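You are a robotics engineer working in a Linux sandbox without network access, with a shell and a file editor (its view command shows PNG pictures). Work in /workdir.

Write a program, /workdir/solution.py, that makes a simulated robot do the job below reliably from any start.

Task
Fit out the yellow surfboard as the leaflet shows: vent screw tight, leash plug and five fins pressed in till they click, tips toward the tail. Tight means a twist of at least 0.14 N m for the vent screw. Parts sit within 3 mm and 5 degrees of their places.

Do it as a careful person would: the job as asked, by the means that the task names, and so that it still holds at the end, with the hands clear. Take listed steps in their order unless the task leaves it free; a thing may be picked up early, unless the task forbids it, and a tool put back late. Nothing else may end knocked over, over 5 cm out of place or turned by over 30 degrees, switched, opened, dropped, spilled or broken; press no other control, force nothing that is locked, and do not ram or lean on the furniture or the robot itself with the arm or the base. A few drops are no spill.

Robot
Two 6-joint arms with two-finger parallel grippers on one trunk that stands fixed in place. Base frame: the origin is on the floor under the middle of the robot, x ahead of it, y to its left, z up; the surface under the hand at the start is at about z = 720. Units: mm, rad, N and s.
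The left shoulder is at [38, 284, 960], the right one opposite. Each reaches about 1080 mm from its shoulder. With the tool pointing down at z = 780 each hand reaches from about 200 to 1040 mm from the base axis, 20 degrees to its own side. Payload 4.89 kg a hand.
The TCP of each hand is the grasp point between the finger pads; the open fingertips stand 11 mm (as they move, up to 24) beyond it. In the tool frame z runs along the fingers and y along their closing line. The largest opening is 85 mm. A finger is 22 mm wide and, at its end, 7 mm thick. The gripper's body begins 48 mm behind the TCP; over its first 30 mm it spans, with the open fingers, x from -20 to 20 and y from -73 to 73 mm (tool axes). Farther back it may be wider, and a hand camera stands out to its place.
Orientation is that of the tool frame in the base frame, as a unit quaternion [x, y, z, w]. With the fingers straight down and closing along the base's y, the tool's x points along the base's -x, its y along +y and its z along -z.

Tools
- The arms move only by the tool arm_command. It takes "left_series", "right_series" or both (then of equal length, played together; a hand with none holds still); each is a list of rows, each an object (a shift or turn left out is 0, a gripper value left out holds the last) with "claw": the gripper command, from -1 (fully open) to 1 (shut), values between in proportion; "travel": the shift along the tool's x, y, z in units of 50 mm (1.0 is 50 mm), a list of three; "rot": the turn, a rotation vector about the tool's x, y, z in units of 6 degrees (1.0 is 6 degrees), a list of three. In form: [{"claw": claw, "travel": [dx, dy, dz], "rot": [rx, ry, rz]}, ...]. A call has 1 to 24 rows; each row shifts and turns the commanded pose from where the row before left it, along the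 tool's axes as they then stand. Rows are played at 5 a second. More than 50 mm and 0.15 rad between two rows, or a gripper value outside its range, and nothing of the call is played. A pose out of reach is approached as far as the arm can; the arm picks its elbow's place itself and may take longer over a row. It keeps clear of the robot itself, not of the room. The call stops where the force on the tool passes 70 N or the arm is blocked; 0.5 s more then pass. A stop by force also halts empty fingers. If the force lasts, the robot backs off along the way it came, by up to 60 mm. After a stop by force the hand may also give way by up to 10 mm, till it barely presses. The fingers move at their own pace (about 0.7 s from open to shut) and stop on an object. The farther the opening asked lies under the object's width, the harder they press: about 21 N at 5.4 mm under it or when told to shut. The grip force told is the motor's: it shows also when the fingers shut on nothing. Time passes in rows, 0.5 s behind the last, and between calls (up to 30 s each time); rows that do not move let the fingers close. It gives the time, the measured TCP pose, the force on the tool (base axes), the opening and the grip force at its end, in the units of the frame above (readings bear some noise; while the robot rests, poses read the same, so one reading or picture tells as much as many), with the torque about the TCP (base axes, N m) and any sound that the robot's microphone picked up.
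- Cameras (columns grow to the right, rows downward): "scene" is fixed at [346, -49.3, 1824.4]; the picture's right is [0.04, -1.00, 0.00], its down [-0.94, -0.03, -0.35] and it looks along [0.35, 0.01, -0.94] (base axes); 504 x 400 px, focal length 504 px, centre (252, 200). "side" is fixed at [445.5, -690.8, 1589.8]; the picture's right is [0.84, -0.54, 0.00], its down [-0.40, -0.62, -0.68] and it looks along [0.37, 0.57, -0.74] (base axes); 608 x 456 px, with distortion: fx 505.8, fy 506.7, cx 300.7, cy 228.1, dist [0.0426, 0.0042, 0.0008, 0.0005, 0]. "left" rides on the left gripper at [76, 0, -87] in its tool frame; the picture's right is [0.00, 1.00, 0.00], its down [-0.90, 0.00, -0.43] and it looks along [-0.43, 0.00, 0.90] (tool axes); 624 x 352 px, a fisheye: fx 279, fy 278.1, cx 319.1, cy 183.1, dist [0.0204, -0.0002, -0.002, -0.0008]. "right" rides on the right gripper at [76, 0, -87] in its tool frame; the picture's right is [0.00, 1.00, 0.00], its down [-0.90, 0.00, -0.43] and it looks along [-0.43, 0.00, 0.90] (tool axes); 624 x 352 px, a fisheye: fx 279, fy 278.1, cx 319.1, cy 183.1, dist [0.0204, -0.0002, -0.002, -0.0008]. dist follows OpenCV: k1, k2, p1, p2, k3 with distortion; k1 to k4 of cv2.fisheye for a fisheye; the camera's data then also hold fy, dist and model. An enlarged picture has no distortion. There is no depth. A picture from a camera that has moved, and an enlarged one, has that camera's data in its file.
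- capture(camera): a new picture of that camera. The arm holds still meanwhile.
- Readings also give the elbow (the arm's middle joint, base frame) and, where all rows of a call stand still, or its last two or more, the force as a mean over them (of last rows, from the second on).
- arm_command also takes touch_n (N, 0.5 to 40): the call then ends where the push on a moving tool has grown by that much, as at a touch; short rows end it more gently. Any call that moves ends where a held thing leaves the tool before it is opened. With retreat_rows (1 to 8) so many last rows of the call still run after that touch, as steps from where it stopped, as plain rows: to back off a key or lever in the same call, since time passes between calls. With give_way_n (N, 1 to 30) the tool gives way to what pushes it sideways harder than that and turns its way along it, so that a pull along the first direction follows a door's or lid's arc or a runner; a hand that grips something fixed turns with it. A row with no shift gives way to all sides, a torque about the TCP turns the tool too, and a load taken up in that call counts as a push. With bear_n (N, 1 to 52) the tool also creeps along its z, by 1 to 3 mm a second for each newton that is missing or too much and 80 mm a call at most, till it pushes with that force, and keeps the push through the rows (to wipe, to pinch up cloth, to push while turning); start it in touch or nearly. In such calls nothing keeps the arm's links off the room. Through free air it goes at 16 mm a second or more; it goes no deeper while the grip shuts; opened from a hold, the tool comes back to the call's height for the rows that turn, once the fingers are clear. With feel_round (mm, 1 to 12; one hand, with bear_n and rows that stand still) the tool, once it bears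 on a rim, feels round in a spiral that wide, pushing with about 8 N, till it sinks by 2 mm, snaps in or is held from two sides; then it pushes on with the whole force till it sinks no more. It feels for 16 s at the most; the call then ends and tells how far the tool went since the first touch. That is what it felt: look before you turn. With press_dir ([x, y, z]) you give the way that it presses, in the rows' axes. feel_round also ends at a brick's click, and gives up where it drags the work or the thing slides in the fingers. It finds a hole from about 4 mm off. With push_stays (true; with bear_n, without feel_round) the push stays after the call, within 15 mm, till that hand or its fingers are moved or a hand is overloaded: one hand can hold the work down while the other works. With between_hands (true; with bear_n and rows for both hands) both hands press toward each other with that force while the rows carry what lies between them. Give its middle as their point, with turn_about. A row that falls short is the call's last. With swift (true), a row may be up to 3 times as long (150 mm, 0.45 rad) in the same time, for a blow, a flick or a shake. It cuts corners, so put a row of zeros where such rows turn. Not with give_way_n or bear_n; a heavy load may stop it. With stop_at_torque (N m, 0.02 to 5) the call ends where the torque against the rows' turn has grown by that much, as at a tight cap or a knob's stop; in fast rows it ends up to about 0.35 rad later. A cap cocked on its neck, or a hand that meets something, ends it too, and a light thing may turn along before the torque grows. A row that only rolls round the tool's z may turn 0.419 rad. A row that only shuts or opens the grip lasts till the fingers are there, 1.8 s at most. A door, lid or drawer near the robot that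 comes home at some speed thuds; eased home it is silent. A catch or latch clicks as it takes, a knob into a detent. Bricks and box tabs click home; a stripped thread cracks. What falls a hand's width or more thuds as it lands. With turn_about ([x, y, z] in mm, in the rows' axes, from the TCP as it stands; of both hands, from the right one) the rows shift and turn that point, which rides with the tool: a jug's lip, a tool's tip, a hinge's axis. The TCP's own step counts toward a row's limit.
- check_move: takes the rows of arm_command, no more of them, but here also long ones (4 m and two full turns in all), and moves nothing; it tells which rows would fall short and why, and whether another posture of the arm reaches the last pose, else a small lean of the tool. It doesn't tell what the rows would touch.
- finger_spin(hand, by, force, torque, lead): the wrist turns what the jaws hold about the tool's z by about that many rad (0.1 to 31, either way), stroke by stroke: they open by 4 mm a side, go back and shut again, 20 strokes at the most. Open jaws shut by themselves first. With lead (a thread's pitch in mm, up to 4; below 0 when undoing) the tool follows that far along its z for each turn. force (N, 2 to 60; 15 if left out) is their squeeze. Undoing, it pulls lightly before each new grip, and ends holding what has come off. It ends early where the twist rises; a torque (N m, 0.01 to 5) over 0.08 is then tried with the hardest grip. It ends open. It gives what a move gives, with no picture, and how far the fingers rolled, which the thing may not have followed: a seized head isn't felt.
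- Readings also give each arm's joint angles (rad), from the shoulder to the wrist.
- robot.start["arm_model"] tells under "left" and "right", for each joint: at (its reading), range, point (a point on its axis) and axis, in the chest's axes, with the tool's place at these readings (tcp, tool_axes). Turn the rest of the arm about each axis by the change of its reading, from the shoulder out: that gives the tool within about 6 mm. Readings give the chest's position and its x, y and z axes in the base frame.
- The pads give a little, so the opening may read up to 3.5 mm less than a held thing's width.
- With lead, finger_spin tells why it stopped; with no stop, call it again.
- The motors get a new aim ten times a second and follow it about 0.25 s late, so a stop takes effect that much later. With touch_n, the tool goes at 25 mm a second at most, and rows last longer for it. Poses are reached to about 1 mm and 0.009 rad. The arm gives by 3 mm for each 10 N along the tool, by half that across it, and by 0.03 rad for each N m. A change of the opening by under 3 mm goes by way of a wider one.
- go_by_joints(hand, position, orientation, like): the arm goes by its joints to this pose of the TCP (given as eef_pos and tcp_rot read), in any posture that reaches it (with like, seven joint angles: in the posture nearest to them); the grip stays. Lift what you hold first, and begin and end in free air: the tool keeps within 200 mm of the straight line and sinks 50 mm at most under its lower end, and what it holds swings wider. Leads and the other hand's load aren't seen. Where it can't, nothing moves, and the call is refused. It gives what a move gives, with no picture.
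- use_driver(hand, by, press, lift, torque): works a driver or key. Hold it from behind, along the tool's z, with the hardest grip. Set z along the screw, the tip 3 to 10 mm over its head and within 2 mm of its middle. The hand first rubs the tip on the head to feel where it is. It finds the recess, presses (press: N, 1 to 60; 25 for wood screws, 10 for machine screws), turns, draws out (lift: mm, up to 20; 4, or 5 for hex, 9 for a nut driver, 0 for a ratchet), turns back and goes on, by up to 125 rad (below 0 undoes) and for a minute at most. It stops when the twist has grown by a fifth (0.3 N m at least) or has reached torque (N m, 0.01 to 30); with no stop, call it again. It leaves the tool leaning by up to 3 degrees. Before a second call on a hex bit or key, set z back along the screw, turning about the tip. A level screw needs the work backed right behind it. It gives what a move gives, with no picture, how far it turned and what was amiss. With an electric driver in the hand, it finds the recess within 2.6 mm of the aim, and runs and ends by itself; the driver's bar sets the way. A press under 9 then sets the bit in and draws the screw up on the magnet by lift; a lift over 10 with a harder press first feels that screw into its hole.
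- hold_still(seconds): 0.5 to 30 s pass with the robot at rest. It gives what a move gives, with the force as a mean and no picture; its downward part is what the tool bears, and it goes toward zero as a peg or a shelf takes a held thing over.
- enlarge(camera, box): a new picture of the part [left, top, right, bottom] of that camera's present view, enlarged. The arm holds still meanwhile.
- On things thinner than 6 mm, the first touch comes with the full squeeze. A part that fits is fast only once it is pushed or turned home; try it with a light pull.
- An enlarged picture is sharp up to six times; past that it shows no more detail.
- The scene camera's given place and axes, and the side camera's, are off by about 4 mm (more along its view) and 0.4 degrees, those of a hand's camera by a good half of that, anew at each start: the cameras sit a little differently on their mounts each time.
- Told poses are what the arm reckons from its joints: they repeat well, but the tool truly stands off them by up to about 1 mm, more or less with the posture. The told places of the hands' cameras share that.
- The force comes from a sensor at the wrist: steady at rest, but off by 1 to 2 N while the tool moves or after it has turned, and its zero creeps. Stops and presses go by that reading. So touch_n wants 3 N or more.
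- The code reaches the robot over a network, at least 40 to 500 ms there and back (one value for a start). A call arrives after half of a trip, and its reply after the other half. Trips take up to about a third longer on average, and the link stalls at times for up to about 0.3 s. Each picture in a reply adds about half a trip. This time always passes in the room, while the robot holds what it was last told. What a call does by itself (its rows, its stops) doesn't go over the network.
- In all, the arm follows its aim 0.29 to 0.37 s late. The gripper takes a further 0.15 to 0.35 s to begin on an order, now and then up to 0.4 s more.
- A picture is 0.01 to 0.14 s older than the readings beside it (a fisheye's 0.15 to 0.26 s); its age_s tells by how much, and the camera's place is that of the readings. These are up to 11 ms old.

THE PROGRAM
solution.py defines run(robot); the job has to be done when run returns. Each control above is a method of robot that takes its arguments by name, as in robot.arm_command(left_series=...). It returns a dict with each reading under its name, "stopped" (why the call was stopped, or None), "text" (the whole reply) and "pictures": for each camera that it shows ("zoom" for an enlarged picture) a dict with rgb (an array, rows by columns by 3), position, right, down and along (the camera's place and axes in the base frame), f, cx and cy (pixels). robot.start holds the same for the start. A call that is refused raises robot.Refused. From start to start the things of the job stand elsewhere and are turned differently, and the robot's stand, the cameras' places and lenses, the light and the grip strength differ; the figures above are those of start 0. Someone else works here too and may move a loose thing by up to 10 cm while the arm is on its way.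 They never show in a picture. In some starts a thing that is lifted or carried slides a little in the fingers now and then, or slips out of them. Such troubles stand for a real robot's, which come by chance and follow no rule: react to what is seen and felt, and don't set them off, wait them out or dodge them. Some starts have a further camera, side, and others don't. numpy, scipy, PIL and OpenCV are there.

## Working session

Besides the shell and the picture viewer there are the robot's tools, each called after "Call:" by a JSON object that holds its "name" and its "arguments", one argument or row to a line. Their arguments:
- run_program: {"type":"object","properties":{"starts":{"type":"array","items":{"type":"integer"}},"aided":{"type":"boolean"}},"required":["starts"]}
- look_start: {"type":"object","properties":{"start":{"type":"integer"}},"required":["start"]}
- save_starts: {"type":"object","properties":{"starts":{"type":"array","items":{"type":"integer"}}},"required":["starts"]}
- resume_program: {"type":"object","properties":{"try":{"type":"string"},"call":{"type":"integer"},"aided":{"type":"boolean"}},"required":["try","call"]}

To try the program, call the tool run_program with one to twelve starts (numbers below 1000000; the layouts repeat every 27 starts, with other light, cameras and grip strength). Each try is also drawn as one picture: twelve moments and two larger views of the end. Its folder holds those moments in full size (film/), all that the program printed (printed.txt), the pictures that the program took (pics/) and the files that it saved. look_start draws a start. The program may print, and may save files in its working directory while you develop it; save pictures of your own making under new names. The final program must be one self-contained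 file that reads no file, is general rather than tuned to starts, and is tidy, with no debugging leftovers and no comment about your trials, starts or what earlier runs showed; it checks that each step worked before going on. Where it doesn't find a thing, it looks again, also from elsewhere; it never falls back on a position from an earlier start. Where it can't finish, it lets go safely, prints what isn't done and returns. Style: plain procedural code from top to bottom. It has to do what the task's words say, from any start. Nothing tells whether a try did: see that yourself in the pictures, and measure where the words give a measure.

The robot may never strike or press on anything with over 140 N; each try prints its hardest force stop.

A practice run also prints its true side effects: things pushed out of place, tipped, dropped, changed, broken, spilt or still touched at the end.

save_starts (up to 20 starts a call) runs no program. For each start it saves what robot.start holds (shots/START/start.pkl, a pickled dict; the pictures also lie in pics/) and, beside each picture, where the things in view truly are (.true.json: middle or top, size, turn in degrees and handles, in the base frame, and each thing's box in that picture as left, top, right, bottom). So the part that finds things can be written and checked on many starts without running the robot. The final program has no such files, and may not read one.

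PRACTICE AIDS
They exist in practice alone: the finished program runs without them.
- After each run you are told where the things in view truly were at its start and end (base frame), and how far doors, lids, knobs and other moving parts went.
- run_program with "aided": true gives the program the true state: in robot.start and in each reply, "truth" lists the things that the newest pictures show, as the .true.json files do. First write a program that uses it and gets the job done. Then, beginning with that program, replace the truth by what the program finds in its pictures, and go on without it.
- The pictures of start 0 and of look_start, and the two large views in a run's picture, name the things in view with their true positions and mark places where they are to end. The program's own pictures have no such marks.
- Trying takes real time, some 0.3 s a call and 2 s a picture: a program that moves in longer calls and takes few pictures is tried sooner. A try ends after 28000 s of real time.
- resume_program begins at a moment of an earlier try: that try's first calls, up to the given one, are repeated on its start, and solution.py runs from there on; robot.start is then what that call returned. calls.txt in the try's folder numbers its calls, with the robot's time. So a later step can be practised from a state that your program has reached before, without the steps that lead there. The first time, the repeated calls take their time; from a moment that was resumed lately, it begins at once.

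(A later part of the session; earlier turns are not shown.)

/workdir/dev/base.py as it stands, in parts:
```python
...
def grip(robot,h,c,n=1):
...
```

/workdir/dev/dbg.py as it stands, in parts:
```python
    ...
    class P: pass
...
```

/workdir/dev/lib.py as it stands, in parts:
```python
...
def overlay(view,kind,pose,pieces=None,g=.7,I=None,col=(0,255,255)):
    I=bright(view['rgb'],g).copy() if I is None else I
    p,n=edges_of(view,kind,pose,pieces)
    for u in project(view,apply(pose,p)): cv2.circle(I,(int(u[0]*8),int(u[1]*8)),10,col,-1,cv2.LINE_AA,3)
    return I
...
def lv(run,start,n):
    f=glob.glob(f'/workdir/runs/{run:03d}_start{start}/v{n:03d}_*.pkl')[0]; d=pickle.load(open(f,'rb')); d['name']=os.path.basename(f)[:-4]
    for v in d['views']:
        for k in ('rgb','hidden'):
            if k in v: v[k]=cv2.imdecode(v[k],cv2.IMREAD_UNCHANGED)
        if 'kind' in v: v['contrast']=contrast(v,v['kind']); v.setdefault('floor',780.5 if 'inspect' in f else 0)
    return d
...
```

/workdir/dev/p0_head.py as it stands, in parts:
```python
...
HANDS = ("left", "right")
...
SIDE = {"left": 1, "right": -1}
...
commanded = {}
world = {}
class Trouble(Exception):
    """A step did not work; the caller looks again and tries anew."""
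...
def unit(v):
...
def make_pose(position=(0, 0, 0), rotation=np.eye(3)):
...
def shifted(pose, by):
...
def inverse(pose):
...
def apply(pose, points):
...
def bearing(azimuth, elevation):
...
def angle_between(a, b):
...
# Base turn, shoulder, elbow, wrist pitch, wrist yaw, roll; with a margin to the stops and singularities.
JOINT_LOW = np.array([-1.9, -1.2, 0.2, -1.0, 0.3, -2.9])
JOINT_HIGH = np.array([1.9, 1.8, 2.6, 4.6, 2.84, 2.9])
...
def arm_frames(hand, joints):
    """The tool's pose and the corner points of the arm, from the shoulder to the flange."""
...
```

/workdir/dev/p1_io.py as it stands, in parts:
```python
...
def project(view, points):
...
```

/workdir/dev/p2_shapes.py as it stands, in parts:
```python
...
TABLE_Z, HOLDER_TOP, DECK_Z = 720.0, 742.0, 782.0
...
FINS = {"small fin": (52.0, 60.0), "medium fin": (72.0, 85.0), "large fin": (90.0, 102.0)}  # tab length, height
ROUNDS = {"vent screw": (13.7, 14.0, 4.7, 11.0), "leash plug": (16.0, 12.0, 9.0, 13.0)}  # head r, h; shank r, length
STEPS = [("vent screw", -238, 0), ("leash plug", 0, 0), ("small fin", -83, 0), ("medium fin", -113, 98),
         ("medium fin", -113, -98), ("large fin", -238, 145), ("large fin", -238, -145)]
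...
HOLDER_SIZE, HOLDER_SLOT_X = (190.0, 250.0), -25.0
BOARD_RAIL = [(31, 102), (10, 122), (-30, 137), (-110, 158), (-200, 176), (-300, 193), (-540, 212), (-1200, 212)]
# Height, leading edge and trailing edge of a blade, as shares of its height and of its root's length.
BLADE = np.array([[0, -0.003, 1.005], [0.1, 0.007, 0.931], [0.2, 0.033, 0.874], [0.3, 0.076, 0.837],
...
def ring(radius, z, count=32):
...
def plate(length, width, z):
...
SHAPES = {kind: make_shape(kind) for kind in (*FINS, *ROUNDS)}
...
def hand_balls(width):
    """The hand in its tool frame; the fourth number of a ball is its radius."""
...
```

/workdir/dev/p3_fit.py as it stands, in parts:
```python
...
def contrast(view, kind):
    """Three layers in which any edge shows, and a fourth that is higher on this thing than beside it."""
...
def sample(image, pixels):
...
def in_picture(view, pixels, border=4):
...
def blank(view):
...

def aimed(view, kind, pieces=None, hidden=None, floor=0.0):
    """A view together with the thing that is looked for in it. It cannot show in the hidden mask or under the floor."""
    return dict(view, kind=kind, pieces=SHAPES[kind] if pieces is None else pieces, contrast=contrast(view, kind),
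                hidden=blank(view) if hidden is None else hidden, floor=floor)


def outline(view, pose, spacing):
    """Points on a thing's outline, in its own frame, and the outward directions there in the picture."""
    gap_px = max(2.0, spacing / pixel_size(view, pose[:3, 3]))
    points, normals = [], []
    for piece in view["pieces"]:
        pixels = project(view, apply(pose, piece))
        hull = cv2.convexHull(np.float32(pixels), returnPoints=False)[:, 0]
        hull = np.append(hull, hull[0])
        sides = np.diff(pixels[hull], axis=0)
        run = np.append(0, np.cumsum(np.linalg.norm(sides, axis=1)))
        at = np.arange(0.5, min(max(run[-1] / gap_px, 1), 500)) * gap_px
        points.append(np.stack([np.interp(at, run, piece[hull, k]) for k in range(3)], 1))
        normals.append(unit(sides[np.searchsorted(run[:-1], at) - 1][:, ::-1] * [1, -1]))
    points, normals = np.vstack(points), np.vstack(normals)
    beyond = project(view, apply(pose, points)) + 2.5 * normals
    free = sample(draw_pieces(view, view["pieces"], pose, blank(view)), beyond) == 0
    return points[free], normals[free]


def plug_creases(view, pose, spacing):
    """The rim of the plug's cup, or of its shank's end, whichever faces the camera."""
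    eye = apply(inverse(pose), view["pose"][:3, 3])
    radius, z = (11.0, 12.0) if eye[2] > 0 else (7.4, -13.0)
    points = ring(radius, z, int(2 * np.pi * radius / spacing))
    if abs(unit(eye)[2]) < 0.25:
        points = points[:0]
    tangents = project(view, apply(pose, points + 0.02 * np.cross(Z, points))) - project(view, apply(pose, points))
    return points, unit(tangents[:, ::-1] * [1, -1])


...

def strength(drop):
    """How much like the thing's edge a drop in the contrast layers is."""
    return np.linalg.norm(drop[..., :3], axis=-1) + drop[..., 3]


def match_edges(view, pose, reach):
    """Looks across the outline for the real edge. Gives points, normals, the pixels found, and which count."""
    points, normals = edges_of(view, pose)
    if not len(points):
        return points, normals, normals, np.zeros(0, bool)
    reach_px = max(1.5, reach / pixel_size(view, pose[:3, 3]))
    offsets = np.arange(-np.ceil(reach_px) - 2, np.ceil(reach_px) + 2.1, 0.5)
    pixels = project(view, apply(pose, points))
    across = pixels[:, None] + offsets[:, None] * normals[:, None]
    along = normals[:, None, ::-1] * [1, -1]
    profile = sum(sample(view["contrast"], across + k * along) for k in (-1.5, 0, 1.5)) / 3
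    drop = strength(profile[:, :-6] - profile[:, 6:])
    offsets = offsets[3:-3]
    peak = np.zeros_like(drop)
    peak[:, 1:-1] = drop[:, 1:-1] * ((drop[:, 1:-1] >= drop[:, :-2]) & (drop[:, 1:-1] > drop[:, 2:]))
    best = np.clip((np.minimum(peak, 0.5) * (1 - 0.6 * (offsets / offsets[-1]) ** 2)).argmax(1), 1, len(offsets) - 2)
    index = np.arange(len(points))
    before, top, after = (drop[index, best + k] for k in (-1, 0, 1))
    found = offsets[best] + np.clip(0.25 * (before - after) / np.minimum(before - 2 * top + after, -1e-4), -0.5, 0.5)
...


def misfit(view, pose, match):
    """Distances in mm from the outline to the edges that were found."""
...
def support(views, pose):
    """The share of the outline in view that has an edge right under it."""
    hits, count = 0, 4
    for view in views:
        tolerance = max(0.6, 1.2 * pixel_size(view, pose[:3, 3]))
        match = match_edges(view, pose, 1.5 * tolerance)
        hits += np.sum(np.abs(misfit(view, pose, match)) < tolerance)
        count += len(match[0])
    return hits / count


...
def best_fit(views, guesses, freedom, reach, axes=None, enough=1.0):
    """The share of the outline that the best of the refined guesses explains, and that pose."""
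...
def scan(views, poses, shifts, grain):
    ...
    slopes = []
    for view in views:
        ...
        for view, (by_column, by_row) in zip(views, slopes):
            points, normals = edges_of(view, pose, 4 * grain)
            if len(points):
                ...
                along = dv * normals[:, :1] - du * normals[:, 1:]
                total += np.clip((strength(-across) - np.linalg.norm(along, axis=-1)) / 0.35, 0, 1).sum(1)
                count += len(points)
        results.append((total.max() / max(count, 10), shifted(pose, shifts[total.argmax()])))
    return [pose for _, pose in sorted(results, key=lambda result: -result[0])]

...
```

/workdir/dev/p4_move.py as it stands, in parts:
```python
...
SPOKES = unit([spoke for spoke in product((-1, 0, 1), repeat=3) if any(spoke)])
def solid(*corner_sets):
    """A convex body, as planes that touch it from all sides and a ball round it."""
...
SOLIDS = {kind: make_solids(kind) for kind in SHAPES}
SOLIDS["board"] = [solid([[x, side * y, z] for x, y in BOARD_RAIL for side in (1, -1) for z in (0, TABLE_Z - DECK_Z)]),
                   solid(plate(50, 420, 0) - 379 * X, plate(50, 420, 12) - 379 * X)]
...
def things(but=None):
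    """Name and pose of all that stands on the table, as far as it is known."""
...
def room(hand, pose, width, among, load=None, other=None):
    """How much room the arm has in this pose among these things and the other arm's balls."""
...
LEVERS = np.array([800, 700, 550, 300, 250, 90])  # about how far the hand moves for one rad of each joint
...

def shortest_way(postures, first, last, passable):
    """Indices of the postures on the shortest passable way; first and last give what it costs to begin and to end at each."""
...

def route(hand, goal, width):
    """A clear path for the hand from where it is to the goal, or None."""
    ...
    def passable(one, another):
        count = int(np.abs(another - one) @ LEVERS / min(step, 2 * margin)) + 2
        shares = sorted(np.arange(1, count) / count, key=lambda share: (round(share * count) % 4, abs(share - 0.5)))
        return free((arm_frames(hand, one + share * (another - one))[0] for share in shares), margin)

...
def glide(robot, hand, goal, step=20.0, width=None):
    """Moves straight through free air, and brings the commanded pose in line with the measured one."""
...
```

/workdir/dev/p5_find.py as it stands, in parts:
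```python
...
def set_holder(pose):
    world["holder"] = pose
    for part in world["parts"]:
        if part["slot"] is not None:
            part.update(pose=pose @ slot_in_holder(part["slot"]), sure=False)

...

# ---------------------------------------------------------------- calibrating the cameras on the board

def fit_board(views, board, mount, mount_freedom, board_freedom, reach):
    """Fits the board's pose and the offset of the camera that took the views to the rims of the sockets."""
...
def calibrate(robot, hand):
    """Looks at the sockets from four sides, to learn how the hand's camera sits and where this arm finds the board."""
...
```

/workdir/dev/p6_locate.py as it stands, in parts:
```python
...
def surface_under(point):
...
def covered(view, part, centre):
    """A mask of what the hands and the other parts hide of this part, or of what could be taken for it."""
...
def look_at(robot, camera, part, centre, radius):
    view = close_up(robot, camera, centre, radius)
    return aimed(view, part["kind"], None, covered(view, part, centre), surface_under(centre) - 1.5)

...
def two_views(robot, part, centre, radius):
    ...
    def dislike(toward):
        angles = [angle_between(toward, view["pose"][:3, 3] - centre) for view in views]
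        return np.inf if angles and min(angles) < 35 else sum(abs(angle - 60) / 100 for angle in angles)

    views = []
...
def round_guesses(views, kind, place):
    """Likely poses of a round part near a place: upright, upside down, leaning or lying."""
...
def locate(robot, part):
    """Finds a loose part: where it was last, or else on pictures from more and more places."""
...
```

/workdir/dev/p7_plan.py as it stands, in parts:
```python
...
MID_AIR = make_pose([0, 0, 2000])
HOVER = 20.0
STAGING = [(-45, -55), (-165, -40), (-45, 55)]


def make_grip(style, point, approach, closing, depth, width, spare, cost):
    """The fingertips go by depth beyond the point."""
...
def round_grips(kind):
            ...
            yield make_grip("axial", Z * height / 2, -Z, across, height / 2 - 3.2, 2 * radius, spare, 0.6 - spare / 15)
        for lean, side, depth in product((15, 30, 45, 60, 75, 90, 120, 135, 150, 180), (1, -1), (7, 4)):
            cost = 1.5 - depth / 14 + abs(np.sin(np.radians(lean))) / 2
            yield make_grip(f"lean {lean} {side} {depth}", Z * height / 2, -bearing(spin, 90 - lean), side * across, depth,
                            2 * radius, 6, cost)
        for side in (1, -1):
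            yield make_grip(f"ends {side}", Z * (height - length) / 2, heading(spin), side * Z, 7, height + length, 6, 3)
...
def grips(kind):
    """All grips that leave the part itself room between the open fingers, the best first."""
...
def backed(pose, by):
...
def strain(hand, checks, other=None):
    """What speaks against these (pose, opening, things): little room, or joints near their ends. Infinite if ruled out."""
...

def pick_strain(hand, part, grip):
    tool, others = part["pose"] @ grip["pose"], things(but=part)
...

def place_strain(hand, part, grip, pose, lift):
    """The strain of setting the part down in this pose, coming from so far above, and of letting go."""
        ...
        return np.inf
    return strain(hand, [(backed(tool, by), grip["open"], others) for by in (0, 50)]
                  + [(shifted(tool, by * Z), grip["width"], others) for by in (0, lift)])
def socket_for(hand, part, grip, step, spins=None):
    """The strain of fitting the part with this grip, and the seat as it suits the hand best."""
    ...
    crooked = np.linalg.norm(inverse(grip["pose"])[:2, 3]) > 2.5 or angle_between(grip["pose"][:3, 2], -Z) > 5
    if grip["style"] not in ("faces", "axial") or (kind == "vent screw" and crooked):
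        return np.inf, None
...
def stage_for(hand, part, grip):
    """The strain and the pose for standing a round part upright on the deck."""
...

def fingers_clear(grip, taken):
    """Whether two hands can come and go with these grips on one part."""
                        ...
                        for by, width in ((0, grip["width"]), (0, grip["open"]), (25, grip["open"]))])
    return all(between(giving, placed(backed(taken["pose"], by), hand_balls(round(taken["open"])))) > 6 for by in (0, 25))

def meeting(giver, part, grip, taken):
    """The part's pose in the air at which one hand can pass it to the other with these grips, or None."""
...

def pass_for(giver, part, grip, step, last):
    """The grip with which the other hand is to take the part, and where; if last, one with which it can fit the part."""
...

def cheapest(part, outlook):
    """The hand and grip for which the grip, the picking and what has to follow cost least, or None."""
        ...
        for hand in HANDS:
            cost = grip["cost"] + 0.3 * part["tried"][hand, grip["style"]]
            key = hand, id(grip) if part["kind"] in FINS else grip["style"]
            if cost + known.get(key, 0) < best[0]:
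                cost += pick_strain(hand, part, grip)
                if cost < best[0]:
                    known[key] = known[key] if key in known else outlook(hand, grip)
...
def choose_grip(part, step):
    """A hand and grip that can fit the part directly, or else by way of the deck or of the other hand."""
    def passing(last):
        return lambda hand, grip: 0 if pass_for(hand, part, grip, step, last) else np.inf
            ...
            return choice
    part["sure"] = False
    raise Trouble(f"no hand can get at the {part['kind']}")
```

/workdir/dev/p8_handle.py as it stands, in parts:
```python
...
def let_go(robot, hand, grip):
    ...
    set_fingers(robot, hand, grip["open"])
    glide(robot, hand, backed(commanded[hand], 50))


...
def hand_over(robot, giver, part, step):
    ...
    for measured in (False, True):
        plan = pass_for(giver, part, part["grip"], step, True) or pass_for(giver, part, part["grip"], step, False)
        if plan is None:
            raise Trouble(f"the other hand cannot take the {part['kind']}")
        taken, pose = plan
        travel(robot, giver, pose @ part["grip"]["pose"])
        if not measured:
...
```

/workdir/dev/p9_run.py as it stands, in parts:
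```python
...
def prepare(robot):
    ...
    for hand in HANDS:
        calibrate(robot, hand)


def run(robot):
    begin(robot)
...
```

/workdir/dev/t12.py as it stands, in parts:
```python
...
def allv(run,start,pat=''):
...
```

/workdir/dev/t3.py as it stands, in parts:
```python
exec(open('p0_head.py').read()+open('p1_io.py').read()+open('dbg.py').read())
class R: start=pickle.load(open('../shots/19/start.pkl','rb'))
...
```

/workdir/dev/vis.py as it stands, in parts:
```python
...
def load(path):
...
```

View /workdir/dev/m1.png

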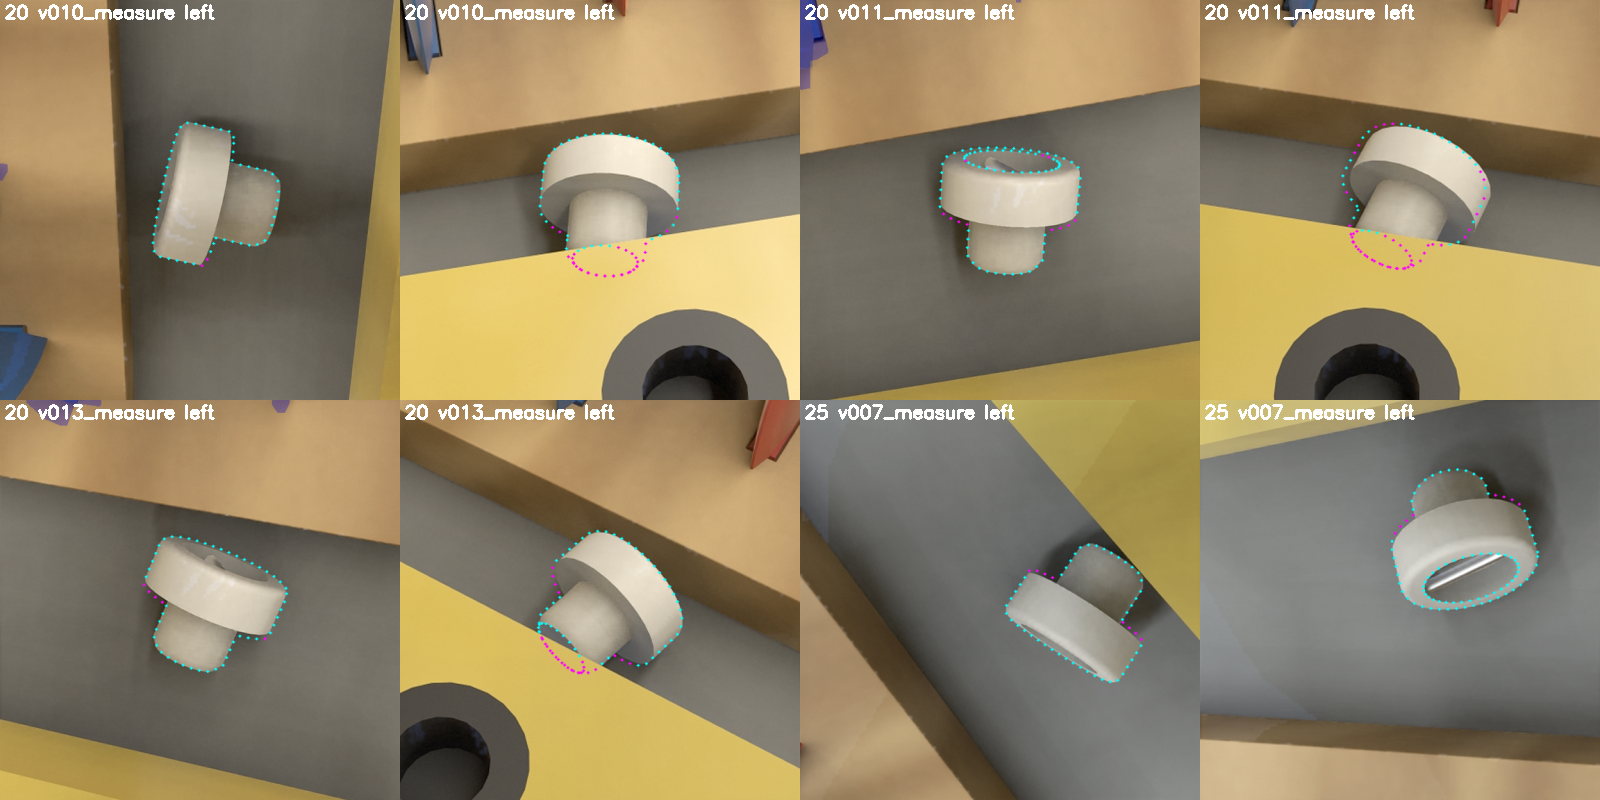

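```bash
cd /workdir/dev && python3 - <<'EOF'
def edit(f,*pairs):
    s=open(f).read()
    for a,b in pairs:
        if isinstance(a,tuple):
            i=s.index(a[0]); j=s.index(a[1],i); s=s[:i]+b+s[j:]
        else:
            assert s.count(a)==1,(f,a,s.count(a)); s=s.replace(a,b)
    open(f,'w').write(s)
open('ed.py','w').write('''def edit(f,*pairs):
    f='/workdir/dev/'+f; s=open(f).read()
    for a,b in pairs:
        if isinstance(a,tuple):
            i=s.index(a[0]); j=s.index(a[1],i) if a[1] else len(s); s=s[:i]+b+s[j:]
        else:
            assert s.count(a)==1,(f,a,s.count(a)); s=s.replace(a,b)
    open(f,'w').write(s)
''')
edit('p0_head.py',('[-1.9, -1.2, 0.2, -1.0','[-1.9, -1.2, 0.15, -1.0'))
edit('p3_fit.py',
(('def aimed(','def outline('),'''def aimed(view, kind, pieces=None, hidden=None, covers=()):
    """A view together with the thing looked for in it, which cannot show in the hidden mask or under the covers."""
    return dict(view, kind=kind, pieces=SHAPES[kind] if pieces is None else pieces, contrast=contrast(view, kind),
                hidden=blank(view) if hidden is None else hidden, covers=covers)


def tops():
    """The deck and the holder's top, each as its pose and its outline."""
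    return [(world["board"], BOARD_OUTLINE), (world["holder"], plate(*HOLDER_SIZE, 0))]


def under(covers, eye, points):
    """Which points these flat, convex covers hide from the eye."""
    hidden = np.zeros(len(points), bool)
    for pose, corners in covers:
        local, local_eye = apply(inverse(pose), points), apply(inverse(pose), eye)
        crossing = local + (local_eye - local) * local[:, 2:] / np.minimum(local[:, 2:] - local_eye[2], -1)
        inward = np.cross(Z, np.roll(corners, -1, 0) - corners)
        hidden |= (local[:, 2] < -1.5) & (crossing @ inward.T > (corners * inward).sum(1)).all(1)
    return hidden


'''),
(('def plug_creases(','def strength('),'''def crease(view, pose, spacing):
    """The rim on whichever end of a round part faces the camera."""
    eye = apply(inverse(pose), view["pose"][:3, 3])
    radius, z = RIMS[view["kind"]][int(eye[2] < 0)]
    points = ring(radius, z, int(2 * np.pi * radius / spacing))
    if abs(unit(eye)[2]) < 0.25:
        points = points[:0]
    tangents = project(view, apply(pose, points + 0.02 * np.cross(Z, points))) - project(view, apply(pose, points))
    return points, unit(tangents[:, ::-1] * [1, -1])


def edges_of(view, pose, spacing=2.0):
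    """The points of a thing's edges that this view can show, with their normals."""
    points, normals = outline(view, pose, spacing)
    if view["kind"] in ROUNDS:
        points, normals = (np.vstack(pair) for pair in zip((points, normals), crease(view, pose, spacing)))
    if not len(points):
        return points, normals
    places = apply(pose, points)
    pixels = project(view, places)
    shown = in_picture(view, pixels) & (sample(view["hidden"], pixels) == 0) & ~under(view["covers"], view["pose"][:3, 3], places)
    return points[shown], normals[shown]


def telling(view, pose):
    """How much a view counts: little where it sees a fin edge-on."""
    return 0.1 + abs(unit(view["pose"][:3, 3] - pose[:3, 3]) @ pose[:3, 1]) if view["kind"] in FINS else 1.0


'''),
('''    hits, count = 0, 4
''','''    hits, count = 0, 0
'''),
('''        hits += np.sum(np.abs(misfit(view, pose, match)) < tolerance)
        count += len(match[0])
''','''        hits += telling(view, pose) * np.sum(np.abs(misfit(view, pose, match)) < tolerance)
        count += telling(view, pose) * (len(match[0]) + 3)
'''),
('''                total += np.clip((strength(-across) - np.linalg.norm(along, axis=-1)) / 0.35, 0, 1).sum(1)
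                count += len(points)
''','''                total += telling(view, pose) * np.clip((strength(-across) - np.linalg.norm(along, axis=-1)) / 0.35, 0, 1).sum(1)
                count += telling(view, pose) * len(points)
'''))
edit('p2_shapes.py',
('STEPS = [','RIMS = {"vent screw": ((13.2, 14), (3.9, -11)), "leash plug": ((11, 12), (7.4, -13))}  # r, z of the rims on both ends\nSTEPS = ['),
('''# Height, leading edge''','''BOARD_OUTLINE = np.array([[x, y, 0] for x, y in BOARD_RAIL] + [[x, -y, 0] for x, y in BOARD_RAIL[::-1]], float)
# Height, leading edge'''))
edit('p4_move.py',
('solid([[x, side * y, z] for x, y in BOARD_RAIL for side in (1, -1) for z in (0, TABLE_Z - DECK_Z)])','solid(BOARD_OUTLINE, BOARD_OUTLINE + (TABLE_Z - DECK_Z) * Z)'),
(('def shortest_way(','def route('),'''def shortest_way(lengths, first, last, passable, patience):
    """The stops on the shortest way whose legs are passable, or None. first and last: the cost to begin or end at each stop."""
    to_go = last
    for _ in range(3):
        to_go = np.minimum(last, (lengths + to_go).min(1))
    queue, reached = sorted((first[k] + to_go[k], first[k], [k]) for k in np.flatnonzero(first + to_go < np.inf)), set()
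    while queue and patience:
        _, cost, way = heappop(queue)
        if way[-1] in reached:
            continue
        patience -= 1
        if len(way) == 1 or passable(*way[-2:]):
            if last[way[-1]] < np.inf:
                return way
            reached.add(way[-1])
            for k in np.flatnonzero(lengths[way[-1]] + to_go < np.inf):
                heappush(queue, (cost + lengths[way[-1], k] + to_go[k], cost + lengths[way[-1], k], way + [k]))
    return None


'''),
('''        count = int(np.abs(another - one) @ LEVERS / min(step, 2 * margin)) + 2
''','''        swing = postures[another] - postures[one]
        count = int(np.abs(swing) @ LEVERS / min(step, 2 * margin)) + 2
'''),
('arm_frames(hand, one + share * (another - one))[0]','arm_frames(hand, postures[one] + share * swing)[0]'),
('shortest_way(postures, first, last, passable)','shortest_way(300 * cdist(postures, postures, "chebyshev") + 30, first, last, passable, 1000)'))
edit('p5_find.py',(('''    for part in world["parts"]:
        if part["kind"] in ROUNDS:
            for place in candidates''','''

# ---------------------------------------------------------------- calibrating'''),''))
edit('p6_locate.py',
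('covered(view, part, centre), surface_under(centre) - 1.5)','covered(view, part, centre), tops())'),
('''        return np.inf if angles and min(angles) < 35 else sum(abs(angle - 60) / 100 for angle in angles)
''','''        hidden = under(tops(), centre + 250 * toward, centre + 16 * SPOKES[SPOKES[:, 2] > -0.6]).mean()
        return np.inf if angles and min(angles) < 35 else 4 * hidden + sum(abs(angle - 60) / 100 for angle in angles)
'''))
edit('p7_plan.py',
('''        for lean, side, depth in product((15, 30, 45, 60, 75, 90, 120, 135, 150, 180), (1, -1), (7, 4)):
            cost = 1.5 - depth / 14 + abs(np.sin(np.radians(lean))) / 2
            yield make_grip(f"lean {lean} {side} {depth}", Z * height / 2, -bearing(spin, 90 - lean), side * across, depth,
                            2 * radius, 6, cost)
''','''        for lean, side, depth in product((15, 30, 45, 60, 75, 90, 105, 120, 135, 150, 180), (1, -1), (7, 4)):
            for along in (0, -7, 7) if 60 <= lean <= 120 and depth == 4 else (0,):
                cost = 1.5 - depth / 14 + abs(np.sin(np.radians(lean))) / 2 + abs(along) / 14
                yield make_grip(f"lean {lean} {side} {depth} {along}", Z * (height / 2 + along), -bearing(spin, 90 - lean),
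                                side * across, depth, 2 * radius, 6, cost)
'''),
('grip["open"], others) for by in (0, 50)]','grip["open"], others) for by in (0, 20)]'),
('''def fingers_clear(grip, taken):''','''def fingers_clear(grip, taken, margin):'''),
('hand_balls(round(taken["open"])))) > 6 for','hand_balls(round(taken["open"])))) > margin for'),
(('def pass_for(','def cheapest('),'''def relay(part, step, starts, margin):
    """The cheapest series of hands and grips that begins with one of the starts (hand, grip, cost) and passes the part on
    until it can be fitted, or stood on the deck. None if there is none."""
    def ending(hand, grip):
        key = hand, id(grip) if part["kind"] in FINS else grip["style"]
        if key not in known:
            known[key] = socket_for(hand, part, grip, step)[0]
            known[key] = known[key] if known[key] < np.inf else 2 + stage_for(hand, part, grip)[0]
        return known[key]

    def passable(one, another):
        (giver, grip, _), (_, taken, _) = stops[one], stops[another]
        return fingers_clear(grip, taken, margin) and meeting(giver, part, grip, taken) is not None

    known = {}
    stops = starts + [(hand, grip, grip["cost"]) for hand in HANDS for grip in grips(part["kind"]) if grip["style"] in FIRM]
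    sides, costs = np.array([(SIDE[hand], cost) for hand, _, cost in stops]).T
    wrists = np.array([apply(grip["pose"], -100 * Z) for _, grip, _ in stops])
    pads = np.array([apply(grip["pose"], 12 * Z) for _, grip, _ in stops])
    begins = np.arange(len(stops)) < len(starts)
    likely = (sides[:, None] != sides) & ~begins & (cdist(wrists, wrists) > 85) & (cdist(pads, pads) > 22 * (part["kind"] in FINS))
    last = np.array([np.inf if begin_here else ending(*stop[:2]) for begin_here, stop in zip(begins, stops)])
    way = shortest_way(np.where(likely, 4 + costs, np.inf), np.where(begins, costs, np.inf), last, passable, 60000)
    return way and [stops[k][:2] for k in way]


'''),
(('''    def passing(last):''','''    part["sure"] = False
    raise Trouble(f"no hand'''),'''    choice = (cheapest(part, lambda hand, grip: socket_for(hand, part, grip, step)[0])
              or cheapest(part, lambda hand, grip: stage_for(hand, part, grip)[0]))
    if choice:
        return choice
    starts = [(hand, grip, picking_cost(hand, part, grip)) for hand in HANDS for grip in grips(part["kind"])]
    series = relay(part, step, [start for start in starts if start[2] < np.inf], 8)
    if series:
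        return series[0]
'''),
('''            cost = grip["cost"] + 0.3 * part["tried"][hand, grip["style"]]
            key = hand, id(grip) if part["kind"] in FINS else grip["style"]
            if cost + known.get(key, 0) < best[0]:
                cost += pick_strain(hand, part, grip)
''','''            key = hand, id(grip) if part["kind"] in FINS else grip["style"]
            if grip["cost"] + known.get(key, 0) < best[0]:
                cost = picking_cost(hand, part, grip)
'''),
(('def pick_strain(','def place_strain('),'''def picking_cost(hand, part, grip):
    """What speaks against taking the part where it rests with this grip; grips that were tried before count as worse."""
    tool, others = part["pose"] @ grip["pose"], things(but=part)
    if tool[2, 2] > -0.3:
        return np.inf
    among = others if grip["style"] == "edges" else things()
    checks = ([(tool, grip["width"], others)] + [(backed(tool, by), grip["open"], among) for by in (0, 50, 17, 34)]
              + [(shifted(tool, by * Z), grip["width"], others) for by in (25, 60)])
    return grip["cost"] + 0.3 * part["tried"][hand, grip["style"]] + strain(hand, checks)


'''),
('''not in ("faces", "axial") or''','''not in FIRM or'''),
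('''HOVER = 20.0
''','''HOVER = 20.0
FIRM = ("faces", "axial")  # the grips with which a part can be fitted
'''))
edit('p8_handle.py',
('''    glide(robot, hand, backed(commanded[hand], 50))
''','''    ways = [backed(commanded[hand], by) for by in (50, 35, 20)]
    glide(robot, hand, next((way for way in ways if room(hand, way, grip["open"], things()) > 0), ways[-1]))
'''),
('''        plan = pass_for(giver, part, part["grip"], step, True) or pass_for(giver, part, part["grip"], step, False)
        if plan is None:
            raise Trouble(f"the other hand cannot take the {part['kind']}")
        taken, pose = plan
''','''        series = relay(part, step, [(giver, part["grip"], 0)], 4.5)
        if series is None:
            raise Trouble(f"the other hand cannot take the {part['kind']}")
        taken = series[1][1]
        pose = meeting(giver, part, part["grip"], taken)
'''))
edit('p9_run.py',('''        calibrate(robot, hand)
''','''        calibrate(robot, hand)
    for part in world["parts"][:2]:
        locate(robot, part)
'''))
edit('lib.py',("v.setdefault('floor',780.5 if 'inspect' in f else 0)","v.setdefault('covers',())"))
EOF
cat > t16.py <<'EOF'
exec(open('/workdir/dev/t12.py').read().split("if __name__")[0])
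def ck_before(run,st,n):
    f=glob.glob(f'/workdir/runs/{run:03d}_start{st}/v{n:03d}_*.pkl')[0]
    L=open(f'/workdir/runs/{run:03d}_start{st}/printed.txt').read().split('\n'); i=[k for k,l in enumerate(L) if f'v{n:03d}_' in l][0]
    c=[int(l.split('#')[1].split(']')[0]) for l in L[:i] if '-- step' in l]
    c=c[-1] if c else int(sorted(glob.glob(f'/workdir/runs/{run:03d}_start{st}/ck*.ck'))[0][-6:-3])
    world.update(pickle.load(open(f'/workdir/runs/{run:03d}_start{st}/ck{c:03d}.ck','rb'))['world']); return L[i]
if __name__=='__main__':
  for st in (0,6,7,9,10,12,15,18,19,20,21,25):
    for n in allv(20,st,'measure')[::2]:
        d=lv(20,st,n); V=d['views']; k=V[0]['kind']
        if k not in ROUNDS or d['result'][1] is None: continue
        line_=ck_before(20,st,n)
        for v in V: v['covers']=tops()
        place=d['args'][2][:3,3]; G=round_guesses(V,k,place)
        F=[best_fit(V,[g],[4,4,2,.3,.3,12],3,make_pose(place)) for g in G]
        print(st,n,k[:4],f"{d['result'][0]:.2f}/{angle_between(d['result'][1][:3,2],Z):.0f} ->",' '.join(f"{s:.2f}/{angle_between(P[:3,2],Z):.0f}" for s,P in F),line_.split('TRUE')[-1][-12:] if 'TRUE' in line_ else '')
EOF
OMP_NUM_THREADS=1 python3 t16.py
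```

```text
0 1 vent 0.93/0 -> 0.53/90 0.35/90 0.45/90 0.59/90 0.38/90 0.50/90 , 180.0, 0)]
0 4 vent 0.92/0 -> 0.56/90 0.49/90 0.45/90 0.52/90 0.75/0 0.48/90 ], 36.0, 0)]
0 10 leas 0.97/0 -> 0.96/0 0.62/180 0.62/60 0.65/60 0.58/60 0.56/60  -138.0, 0)]
0 13 leas 0.92/180 -> 0.91/180 0.50/60 0.41/60 0.41/60 0.39/60 0.48/60 -91.0, 180)]
0 16 leas 0.08/60 -> 0.03/60 0.05/60 0.07/60 0.05/60 0.07/90 0.08/60 -90.0, 180)]
0 18 leas 0.90/180 -> 0.89/180 0.40/60 0.42/0 0.44/60 0.48/60 0.39/60 -90.0, 180)]
6 1 vent 0.41/90 -> 0.22/90 0.16/90 0.27/90 0.28/180 0.27/90 0.17/48 , -28.0, 0)]
6 3 vent 0.91/0 -> 0.71/0 0.40/90 0.35/90 0.31/90 0.37/90 0.30/90 , -28.0, 0)]
6 9 leas 0.96/0 -> 0.95/0 0.53/60 0.53/60 0.57/180 0.51/60 0.50/60 ], 84.0, 0)]
7 1 vent 0.94/0 -> 0.43/90 0.47/90 0.43/90 0.48/90 0.40/90 0.38/90  -153.0, 0)]
7 7 leas 0.97/0 -> 0.96/0 0.49/60 0.53/60 0.56/60 0.54/60 0.43/60 , -16.0, 0)]
9 1 vent 0.96/180 -> 0.93/180 0.40/90 0.46/90 0.30/90 0.39/90 0.34/90 180.0, 180)]
9 9 leas 0.36/60 -> 0.31/60 0.31/60 0.36/60 0.27/90 0.13/90 0.30/90 , 176.0, 0)]
9 11 leas 0.41/90 -> 0.40/90 0.30/90 0.24/90 0.23/60 0.28/90 0.32/90 , 176.0, 0)]
9 13 leas 0.97/0 -> 0.96/0 0.48/60 0.48/60 0.47/60 0.51/60 0.59/90 , 176.0, 0)]
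9 16 leas 0.74/0 -> 0.73/0 0.45/90 0.59/90 0.57/90 0.46/60 0.60/180 , 170.0, 0)]
10 1 vent 0.96/180 -> 0.95/180 0.42/90 0.42/90 0.31/90 0.43/90 0.31/90 158.0, 180)]
10 9 leas 0.76/0 -> 0.91/0 0.40/90 0.40/90 0.43/90 0.55/90 0.57/90 , -27.0, 0)]
10 12 leas 0.96/0 -> 0.94/0 0.49/90 0.57/90 0.53/60 0.57/60 0.54/90  -151.0, 0)]
12 1 vent 0.86/48 -> 0.59/90 0.49/90 0.52/90 0.47/90 0.42/90 0.44/180 ], 70.0, 0)]
15 1 vent 0.96/180 -> 0.92/180 0.51/90 0.43/90 0.48/90 0.53/90 0.50/90 158.0, 180)]
15 6 vent 0.88/90 -> 0.85/90 0.85/90 0.87/90 0.33/90 0.51/90 0.57/90  -63.0, 90)]
15 8 vent 0.94/90 -> 0.63/180 0.47/90 0.81/90 0.56/90 0.39/90 0.58/90  -63.0, 90)]
15 10 vent 0.93/90 -> 0.79/90 0.57/180 0.60/90 0.48/90 0.43/90 0.49/90  -63.0, 90)]
18 1 vent 0.93/0 -> 0.42/90 0.43/90 0.51/90 0.62/90 0.44/90 0.63/90 , 142.0, 0)]
18 7 leas 0.20/90 -> 0.20/90 0.17/90 0.17/90 0.18/90 0.09/60 0.11/60 ], -9.0, 0)]
18 9 leas 0.31/60 -> 0.24/60 0.28/180 0.28/90 0.31/60 0.26/90 0.26/90 ], -9.0, 0)]
18 11 leas 0.86/0 -> 0.85/0 0.54/90 0.55/60 0.50/180 0.53/60 0.59/60 ], -9.0, 0)]
19 1 vent 0.96/0 -> 0.43/90 0.41/90 0.50/90 0.43/90 0.43/90 0.37/90 , 126.0, 0)]
19 7 leas 0.83/0 -> 0.96/0 0.46/90 0.69/90 0.50/90 0.49/60 0.54/60 0], 8.0, 0)]
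20 1 vent 0.95/0 -> 0.39/90 0.41/90 0.37/90 0.42/90 0.44/90 0.43/90 , 129.0, 0)]
20 7 leas 0.87/90 -> 0.86/90 0.59/60 0.53/90 0.47/60 0.86/90 0.46/90  -14.0, 90)]
20 9 leas 0.65/90 -> 0.84/90 0.84/90 0.84/90 0.42/60 0.55/90 0.42/60  -14.0, 90)]
20 11 leas 0.62/90 -> 0.76/90 0.77/90 0.52/60 0.39/90 0.54/60 0.41/60  -14.0, 90)]
20 13 leas 0.73/90 -> 0.84/90 0.84/90 0.84/90 0.42/90 0.50/60 0.51/90  -14.0, 90)]
21 1 vent 0.95/0 -> 0.43/90 0.38/90 0.42/90 0.35/90 0.44/90 0.72/0  -123.0, 0)]
21 4 vent 0.94/0 -> 0.57/90 0.46/90 0.53/90 0.43/90 0.46/90 0.41/90  -101.0, 0)]
21 10 leas 0.98/0 -> 0.97/0 0.54/60 0.60/90 0.66/90 0.54/90 0.43/60  -117.0, 0)]
25 1 vent 0.96/0 -> 0.46/90 0.44/90 0.44/90 0.40/90 0.38/90 0.75/0 , -25.0, 0)]
25 7 leas 0.86/60 -> 0.85/60 0.85/60 0.84/60 0.39/90 0.39/90 0.34/90 , 16.0, 60)]
25 10 leas 0.96/0 -> 0.95/0 0.46/90 0.54/90 0.52/60 0.53/90 0.49/60 , 141.0, 0)]
```

```bash
cd /workdir/dev && python3 - <<'EOF'
from ed import edit
edit('p3_fit.py',
(('def edges_of(','def telling('),'''def edges_of(view, pose, spacing=2.0):
    """The points of a thing's edges that this view can show, their normals, and which of them lie on the outline."""
    points, normals = outline(view, pose, spacing)
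    count = len(points)
    if view["kind"] in ROUNDS:
        points, normals = (np.vstack(pair) for pair in zip((points, normals), crease(view, pose, spacing)))
    places, shown = apply(pose, points), np.zeros(0, bool)
    if len(points):
        pixels = project(view, places)
        shown = in_picture(view, pixels) & (sample(view["hidden"], pixels) == 0) & ~under(view["covers"], view["pose"][:3, 3], places)
    return points[shown], normals[shown], np.flatnonzero(shown) < count


'''),
('''def strength(drop):
    """How much like the thing's edge a drop in the contrast layers is."""
    return np.linalg.norm(drop[..., :3], axis=-1) + drop[..., 3]''','''def strength(drop, outer):
    """How much like an edge a drop in the contrast layers is; on the outline the thing's own tint has to drop too."""
    return np.linalg.norm(drop[..., :3], axis=-1) + outer * drop[..., 3]'''),
('''    points, normals = edges_of(view, pose)
''','''    points, normals, outer = edges_of(view, pose)
'''),
('strength(profile[:, :-6] - profile[:, 6:])','strength(profile[:, :-6] - profile[:, 6:], outer[:, None])'),
('points, normals = edges_of(view, pose, 4 * grain)','points, normals, outer = edges_of(view, pose, 4 * grain)'),
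('strength(-across)','strength(-across, outer)'))
edit('p2_shapes.py',('((13.2, 14), (3.9, -11))','((13.4, 13.4), (3.9, -11))'))
EOF
OMP_NUM_THREADS=1 python3 t16.py | grep vent
```

```text
0 1 vent 0.93/0 -> 0.90/0 0.68/48 0.63/48 0.66/48 0.72/48 0.62/48 , 180.0, 0)]
0 4 vent 0.92/0 -> 0.94/0 0.43/90 0.58/90 0.44/90 0.54/48 0.51/90 ], 36.0, 0)]
6 1 vent 0.41/90 -> 0.33/90 0.13/90 0.11/90 0.38/90 0.24/90 0.16/90 , -28.0, 0)]
6 3 vent 0.91/0 -> 0.87/0 0.38/48 0.37/48 0.41/48 0.43/48 0.47/48 , -28.0, 0)]
7 1 vent 0.94/0 -> 0.84/0 0.45/90 0.66/48 0.66/48 0.43/90 0.68/48  -153.0, 0)]
9 1 vent 0.96/180 -> 0.94/180 0.50/48 0.41/48 0.49/90 0.50/48 0.47/48 180.0, 180)]
10 1 vent 0.96/180 -> 0.95/180 0.50/48 0.44/90 0.33/90 0.49/48 0.52/90 158.0, 180)]
12 1 vent 0.86/48 -> 0.83/0 0.60/48 0.61/48 0.59/48 0.60/48 0.72/48 ], 70.0, 0)]
15 1 vent 0.96/180 -> 0.94/180 0.53/48 0.47/90 0.41/90 0.59/90 0.50/90 158.0, 180)]
15 6 vent 0.88/90 -> 0.85/90 0.85/90 0.87/90 0.41/90 0.50/90 0.48/48  -63.0, 90)]
15 8 vent 0.94/90 -> 0.87/90 0.87/90 0.86/90 0.62/180 0.47/90 0.54/90  -63.0, 90)]
15 10 vent 0.93/90 -> 0.92/90 0.91/90 0.92/90 0.62/48 0.66/180 0.51/90  -63.0, 90)]
18 1 vent 0.93/0 -> 0.91/0 0.70/48 0.67/48 0.69/48 0.65/48 0.72/48 , 142.0, 0)]
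19 1 vent 0.96/0 -> 0.91/0 0.70/48 0.43/90 0.68/48 0.42/90 0.66/48 , 126.0, 0)]
20 1 vent 0.95/0 -> 0.95/0 0.41/90 0.66/48 0.64/48 0.63/48 0.43/90 , 129.0, 0)]
21 1 vent 0.95/0 -> 0.93/0 0.45/48 0.41/90 0.64/48 0.43/48 0.60/48  -123.0, 0)]
21 4 vent 0.94/0 -> 0.90/0 0.63/48 0.75/48 0.54/90 0.53/90 0.74/48  -101.0, 0)]
25 1 vent 0.96/0 -> 0.97/0 0.49/90 0.67/48 0.50/48 0.38/90 0.41/48 , -25.0, 0)]
```

```bash
cd /workdir/dev && sed -i 's/    p,n=edges_of(view,kind,pose,pieces)/    p,n,_=edges_of(view,pose)/' lib.py && python3 - <<'EOF'
from ed import edit
edit('t10.py',(("if __name__=='__main__':",None),"if __name__=='__main__': pass\n"))
EOF
export OMP_NUM_THREADS=1 OPENBLAS_NUM_THREADS=1 && (timeout 570 python3 mock.py 7 9 10 12 15 0 1 2 3 4 5 8 11 13 > /tmp/m1.txt 2>&1 &) ; timeout 570 python3 mock.py 6 18 20 21 25 14 16 17 19 22 23 24 26 > /tmp/m2.txt 2>&1; sleep 45; cat /tmp/m1.txt /tmp/m2.txt | cut -c1-300
```

```text
7 OK 286s cpu28 L:axial c0.1 | R:axial c0.1 | L: c1.3 | L: c0.9 | L: c1.1 | L: c1.1 | R: c0.9 (route l 37 3s watch) |
9 OK 328s cpu31 R:lean 180 c1.2 L:axial c0.1 !arms 2 grasp | R:lean 30  c1.2 L:axial c0.1 | L: c1.3 | L: c1.0 | L: c1.1 | L: c1.4 | R: c0.6 |
10 OK 298s cpu28 R:lean 180 c1.2 L:axial c0.1 !arms 2 grasp | L:axial c0.1 | L: c1.3 | L: c0.9 | L: c1.1 | L: c1.1 | R: c0.6 (route l 49 4s watch) |
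12 OK 256s cpu37 L:axial c0.1 | R:axial c0.1 | L: c1.3 | L: c0.9 | L: c1.1 | L: c0.9 | R: c0.6 (route l NONE 18s watch) <no clear way for the left hand> |
15 OK 296s cpu22 R:lean 180 c1.2 L:axial c0.1 !arms 2 grasp | R:axial c0.1 | L: c1.3 | L: c0.9 | L: c1.1 | L: c0.8 | L: c0.7 |
0 OK 290s cpu22 R:lean 15  c1.1 L:axial c0.1 | R:axial c0.1 | L: c1.3 | L: c0.9 | L: c1.1 | L: c0.9 | R: c0.6 |
1 OK 310s cpu22 R:lean 15  c1.1 L:axial c0.1 | R:axial c0.1 | L: c1.3 | L: c0.9 | L: c1.1 | L: c0.8 | L: c0.7 |
2 OK 301s cpu24 R:axial c0.1 L:axial c0.1 | L:axial c0.1 | L: c1.3 | L: c0.9 | L: c1.1 | L: c0.8 | R: c0.6 (route l 43 3s watch) |
3 OK 312s cpu22 R:axial c0.1 L:axial c0.1 | R:axial c0.1 | L: c1.3 | L: c0.9 | L: c1.1 | L: c0.8 | L: c0.7 |
4 OK 291s cpu21 R:axial c0.1 L:axial c0.1 | R:axial c0.1 | L: c1.3 | L: c0.9 | R: c1.2 | L: c1.1 | R: c1.3 |
5 OK 280s cpu19 L:axial c0.1 | R:axial c0.1 | L: c1.3 | L: c0.9 | L: c1.1 | L: c0.8 | L: c0.7 |
8 OK 289s cpu21 R:lean 15  c1.1 L:axial c0.1 | R:axial c0.1 | L: c1.3 | L: c0.9 | L: c1.1 | L: c0.8 | L: c0.7 |
11 OK 317s cpu22 R:lean 15  c1.1 L:axial c0.1 | R:axial c0.1 | L: c1.3 | L: c0.9 | L: c1.1 | L: c0.8 | L: c0.7 |
13 OK 317s cpu24 L:axial c0.1 | R:lean 15  c1.1 L:axial c0.1 | L: c1.3 | L: c0.9 | R: c1.1 | L: c1.1 | R: c0.6 (route l 33 3s watch) |
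6 OK 285s cpu36 L:axial c0.1 | R:axial c0.1 | L: c1.3 | L: c0.9 | R: c1.2 | R: c1.7 L: c1.1 | R: c0.9 |
18 OK 293s cpu34 L:axial c0.1 | R:axial c0.1 | L: c1.3 | L: c1.0 | R: c1.3 | R: c1.7 L: c1.1 | R: c0.9 (route l 38 3s watch) |
20 OK 318s cpu30 L:axial c0.1 | R:lean 105 c2.2 L:axial c0.1 | L: c1.3 | L: c1.0 | R: c1.2 | L: c1.1 | R: c0.6 (route l 37 3s watch) |
21 OK 300s cpu39 R:axial c0.1 L:axial c0.1 | R:axial c0.1 | L: c1.3 | L: c1.1 | R: c1.1 | R: c2.1 L: c0.9 | R: c1.3 |
25 OK 307s cpu23 L:axial c0.1 | L:lean 60  c1.4 R:axial c0.1 | L: c1.3 | L: c0.9 | L: c1.1 | L: c0.9 | R: c0.9 |
14 OK 289s cpu20 R:axial c0.1 L:axial c0.1 | R:axial c0.1 | L: c1.3 | L: c0.9 | L: c1.1 | L: c0.8 | L: c0.7 |
16 OK 284s cpu20 L:axial c0.1 | R:axial c0.1 | L: c1.3 | L: c0.9 | L: c1.1 | L: c1.1 | R: c0.9 |
17 OK 300s cpu22 R:axial c0.1 L:axial c0.1 | R:axial c0.1 | L: c1.3 | L: c0.9 | L: c1.1 | L: c0.8 | L: c0.7 |
19 OK 279s cpu22 L:axial c0.1 | L:axial c0.1 | L: c1.3 | L: c0.9 | L: c1.1 | L: c0.9 | R: c0.6 |
22 OK 284s cpu18 L:axial c0.1 | L:axial c0.1 | L: c1.3 | L: c0.9 | L: c1.1 | L: c0.8 | L: c0.7 |
23 OK 321s cpu22 R:axial c0.1 L:axial c0.1 | R:axial c0.1 | L: c1.3 | L: c0.9 | L: c1.1 | L: c0.8 | L: c0.6 |
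24 OK 286s cpu20 L:axial c0.1 | L:axial c0.1 | L: c1.3 | L: c0.9 | L: c1.1 | L: c0.8 | L: c0.6 |
26 OK 311s cpu22 R:axial c0.1 L:axial c0.1 | R:axial c0.1 | L: c1.3 | L: c0.9 | L: c1.1 | L: c0.8 | L: c0.6 |
```

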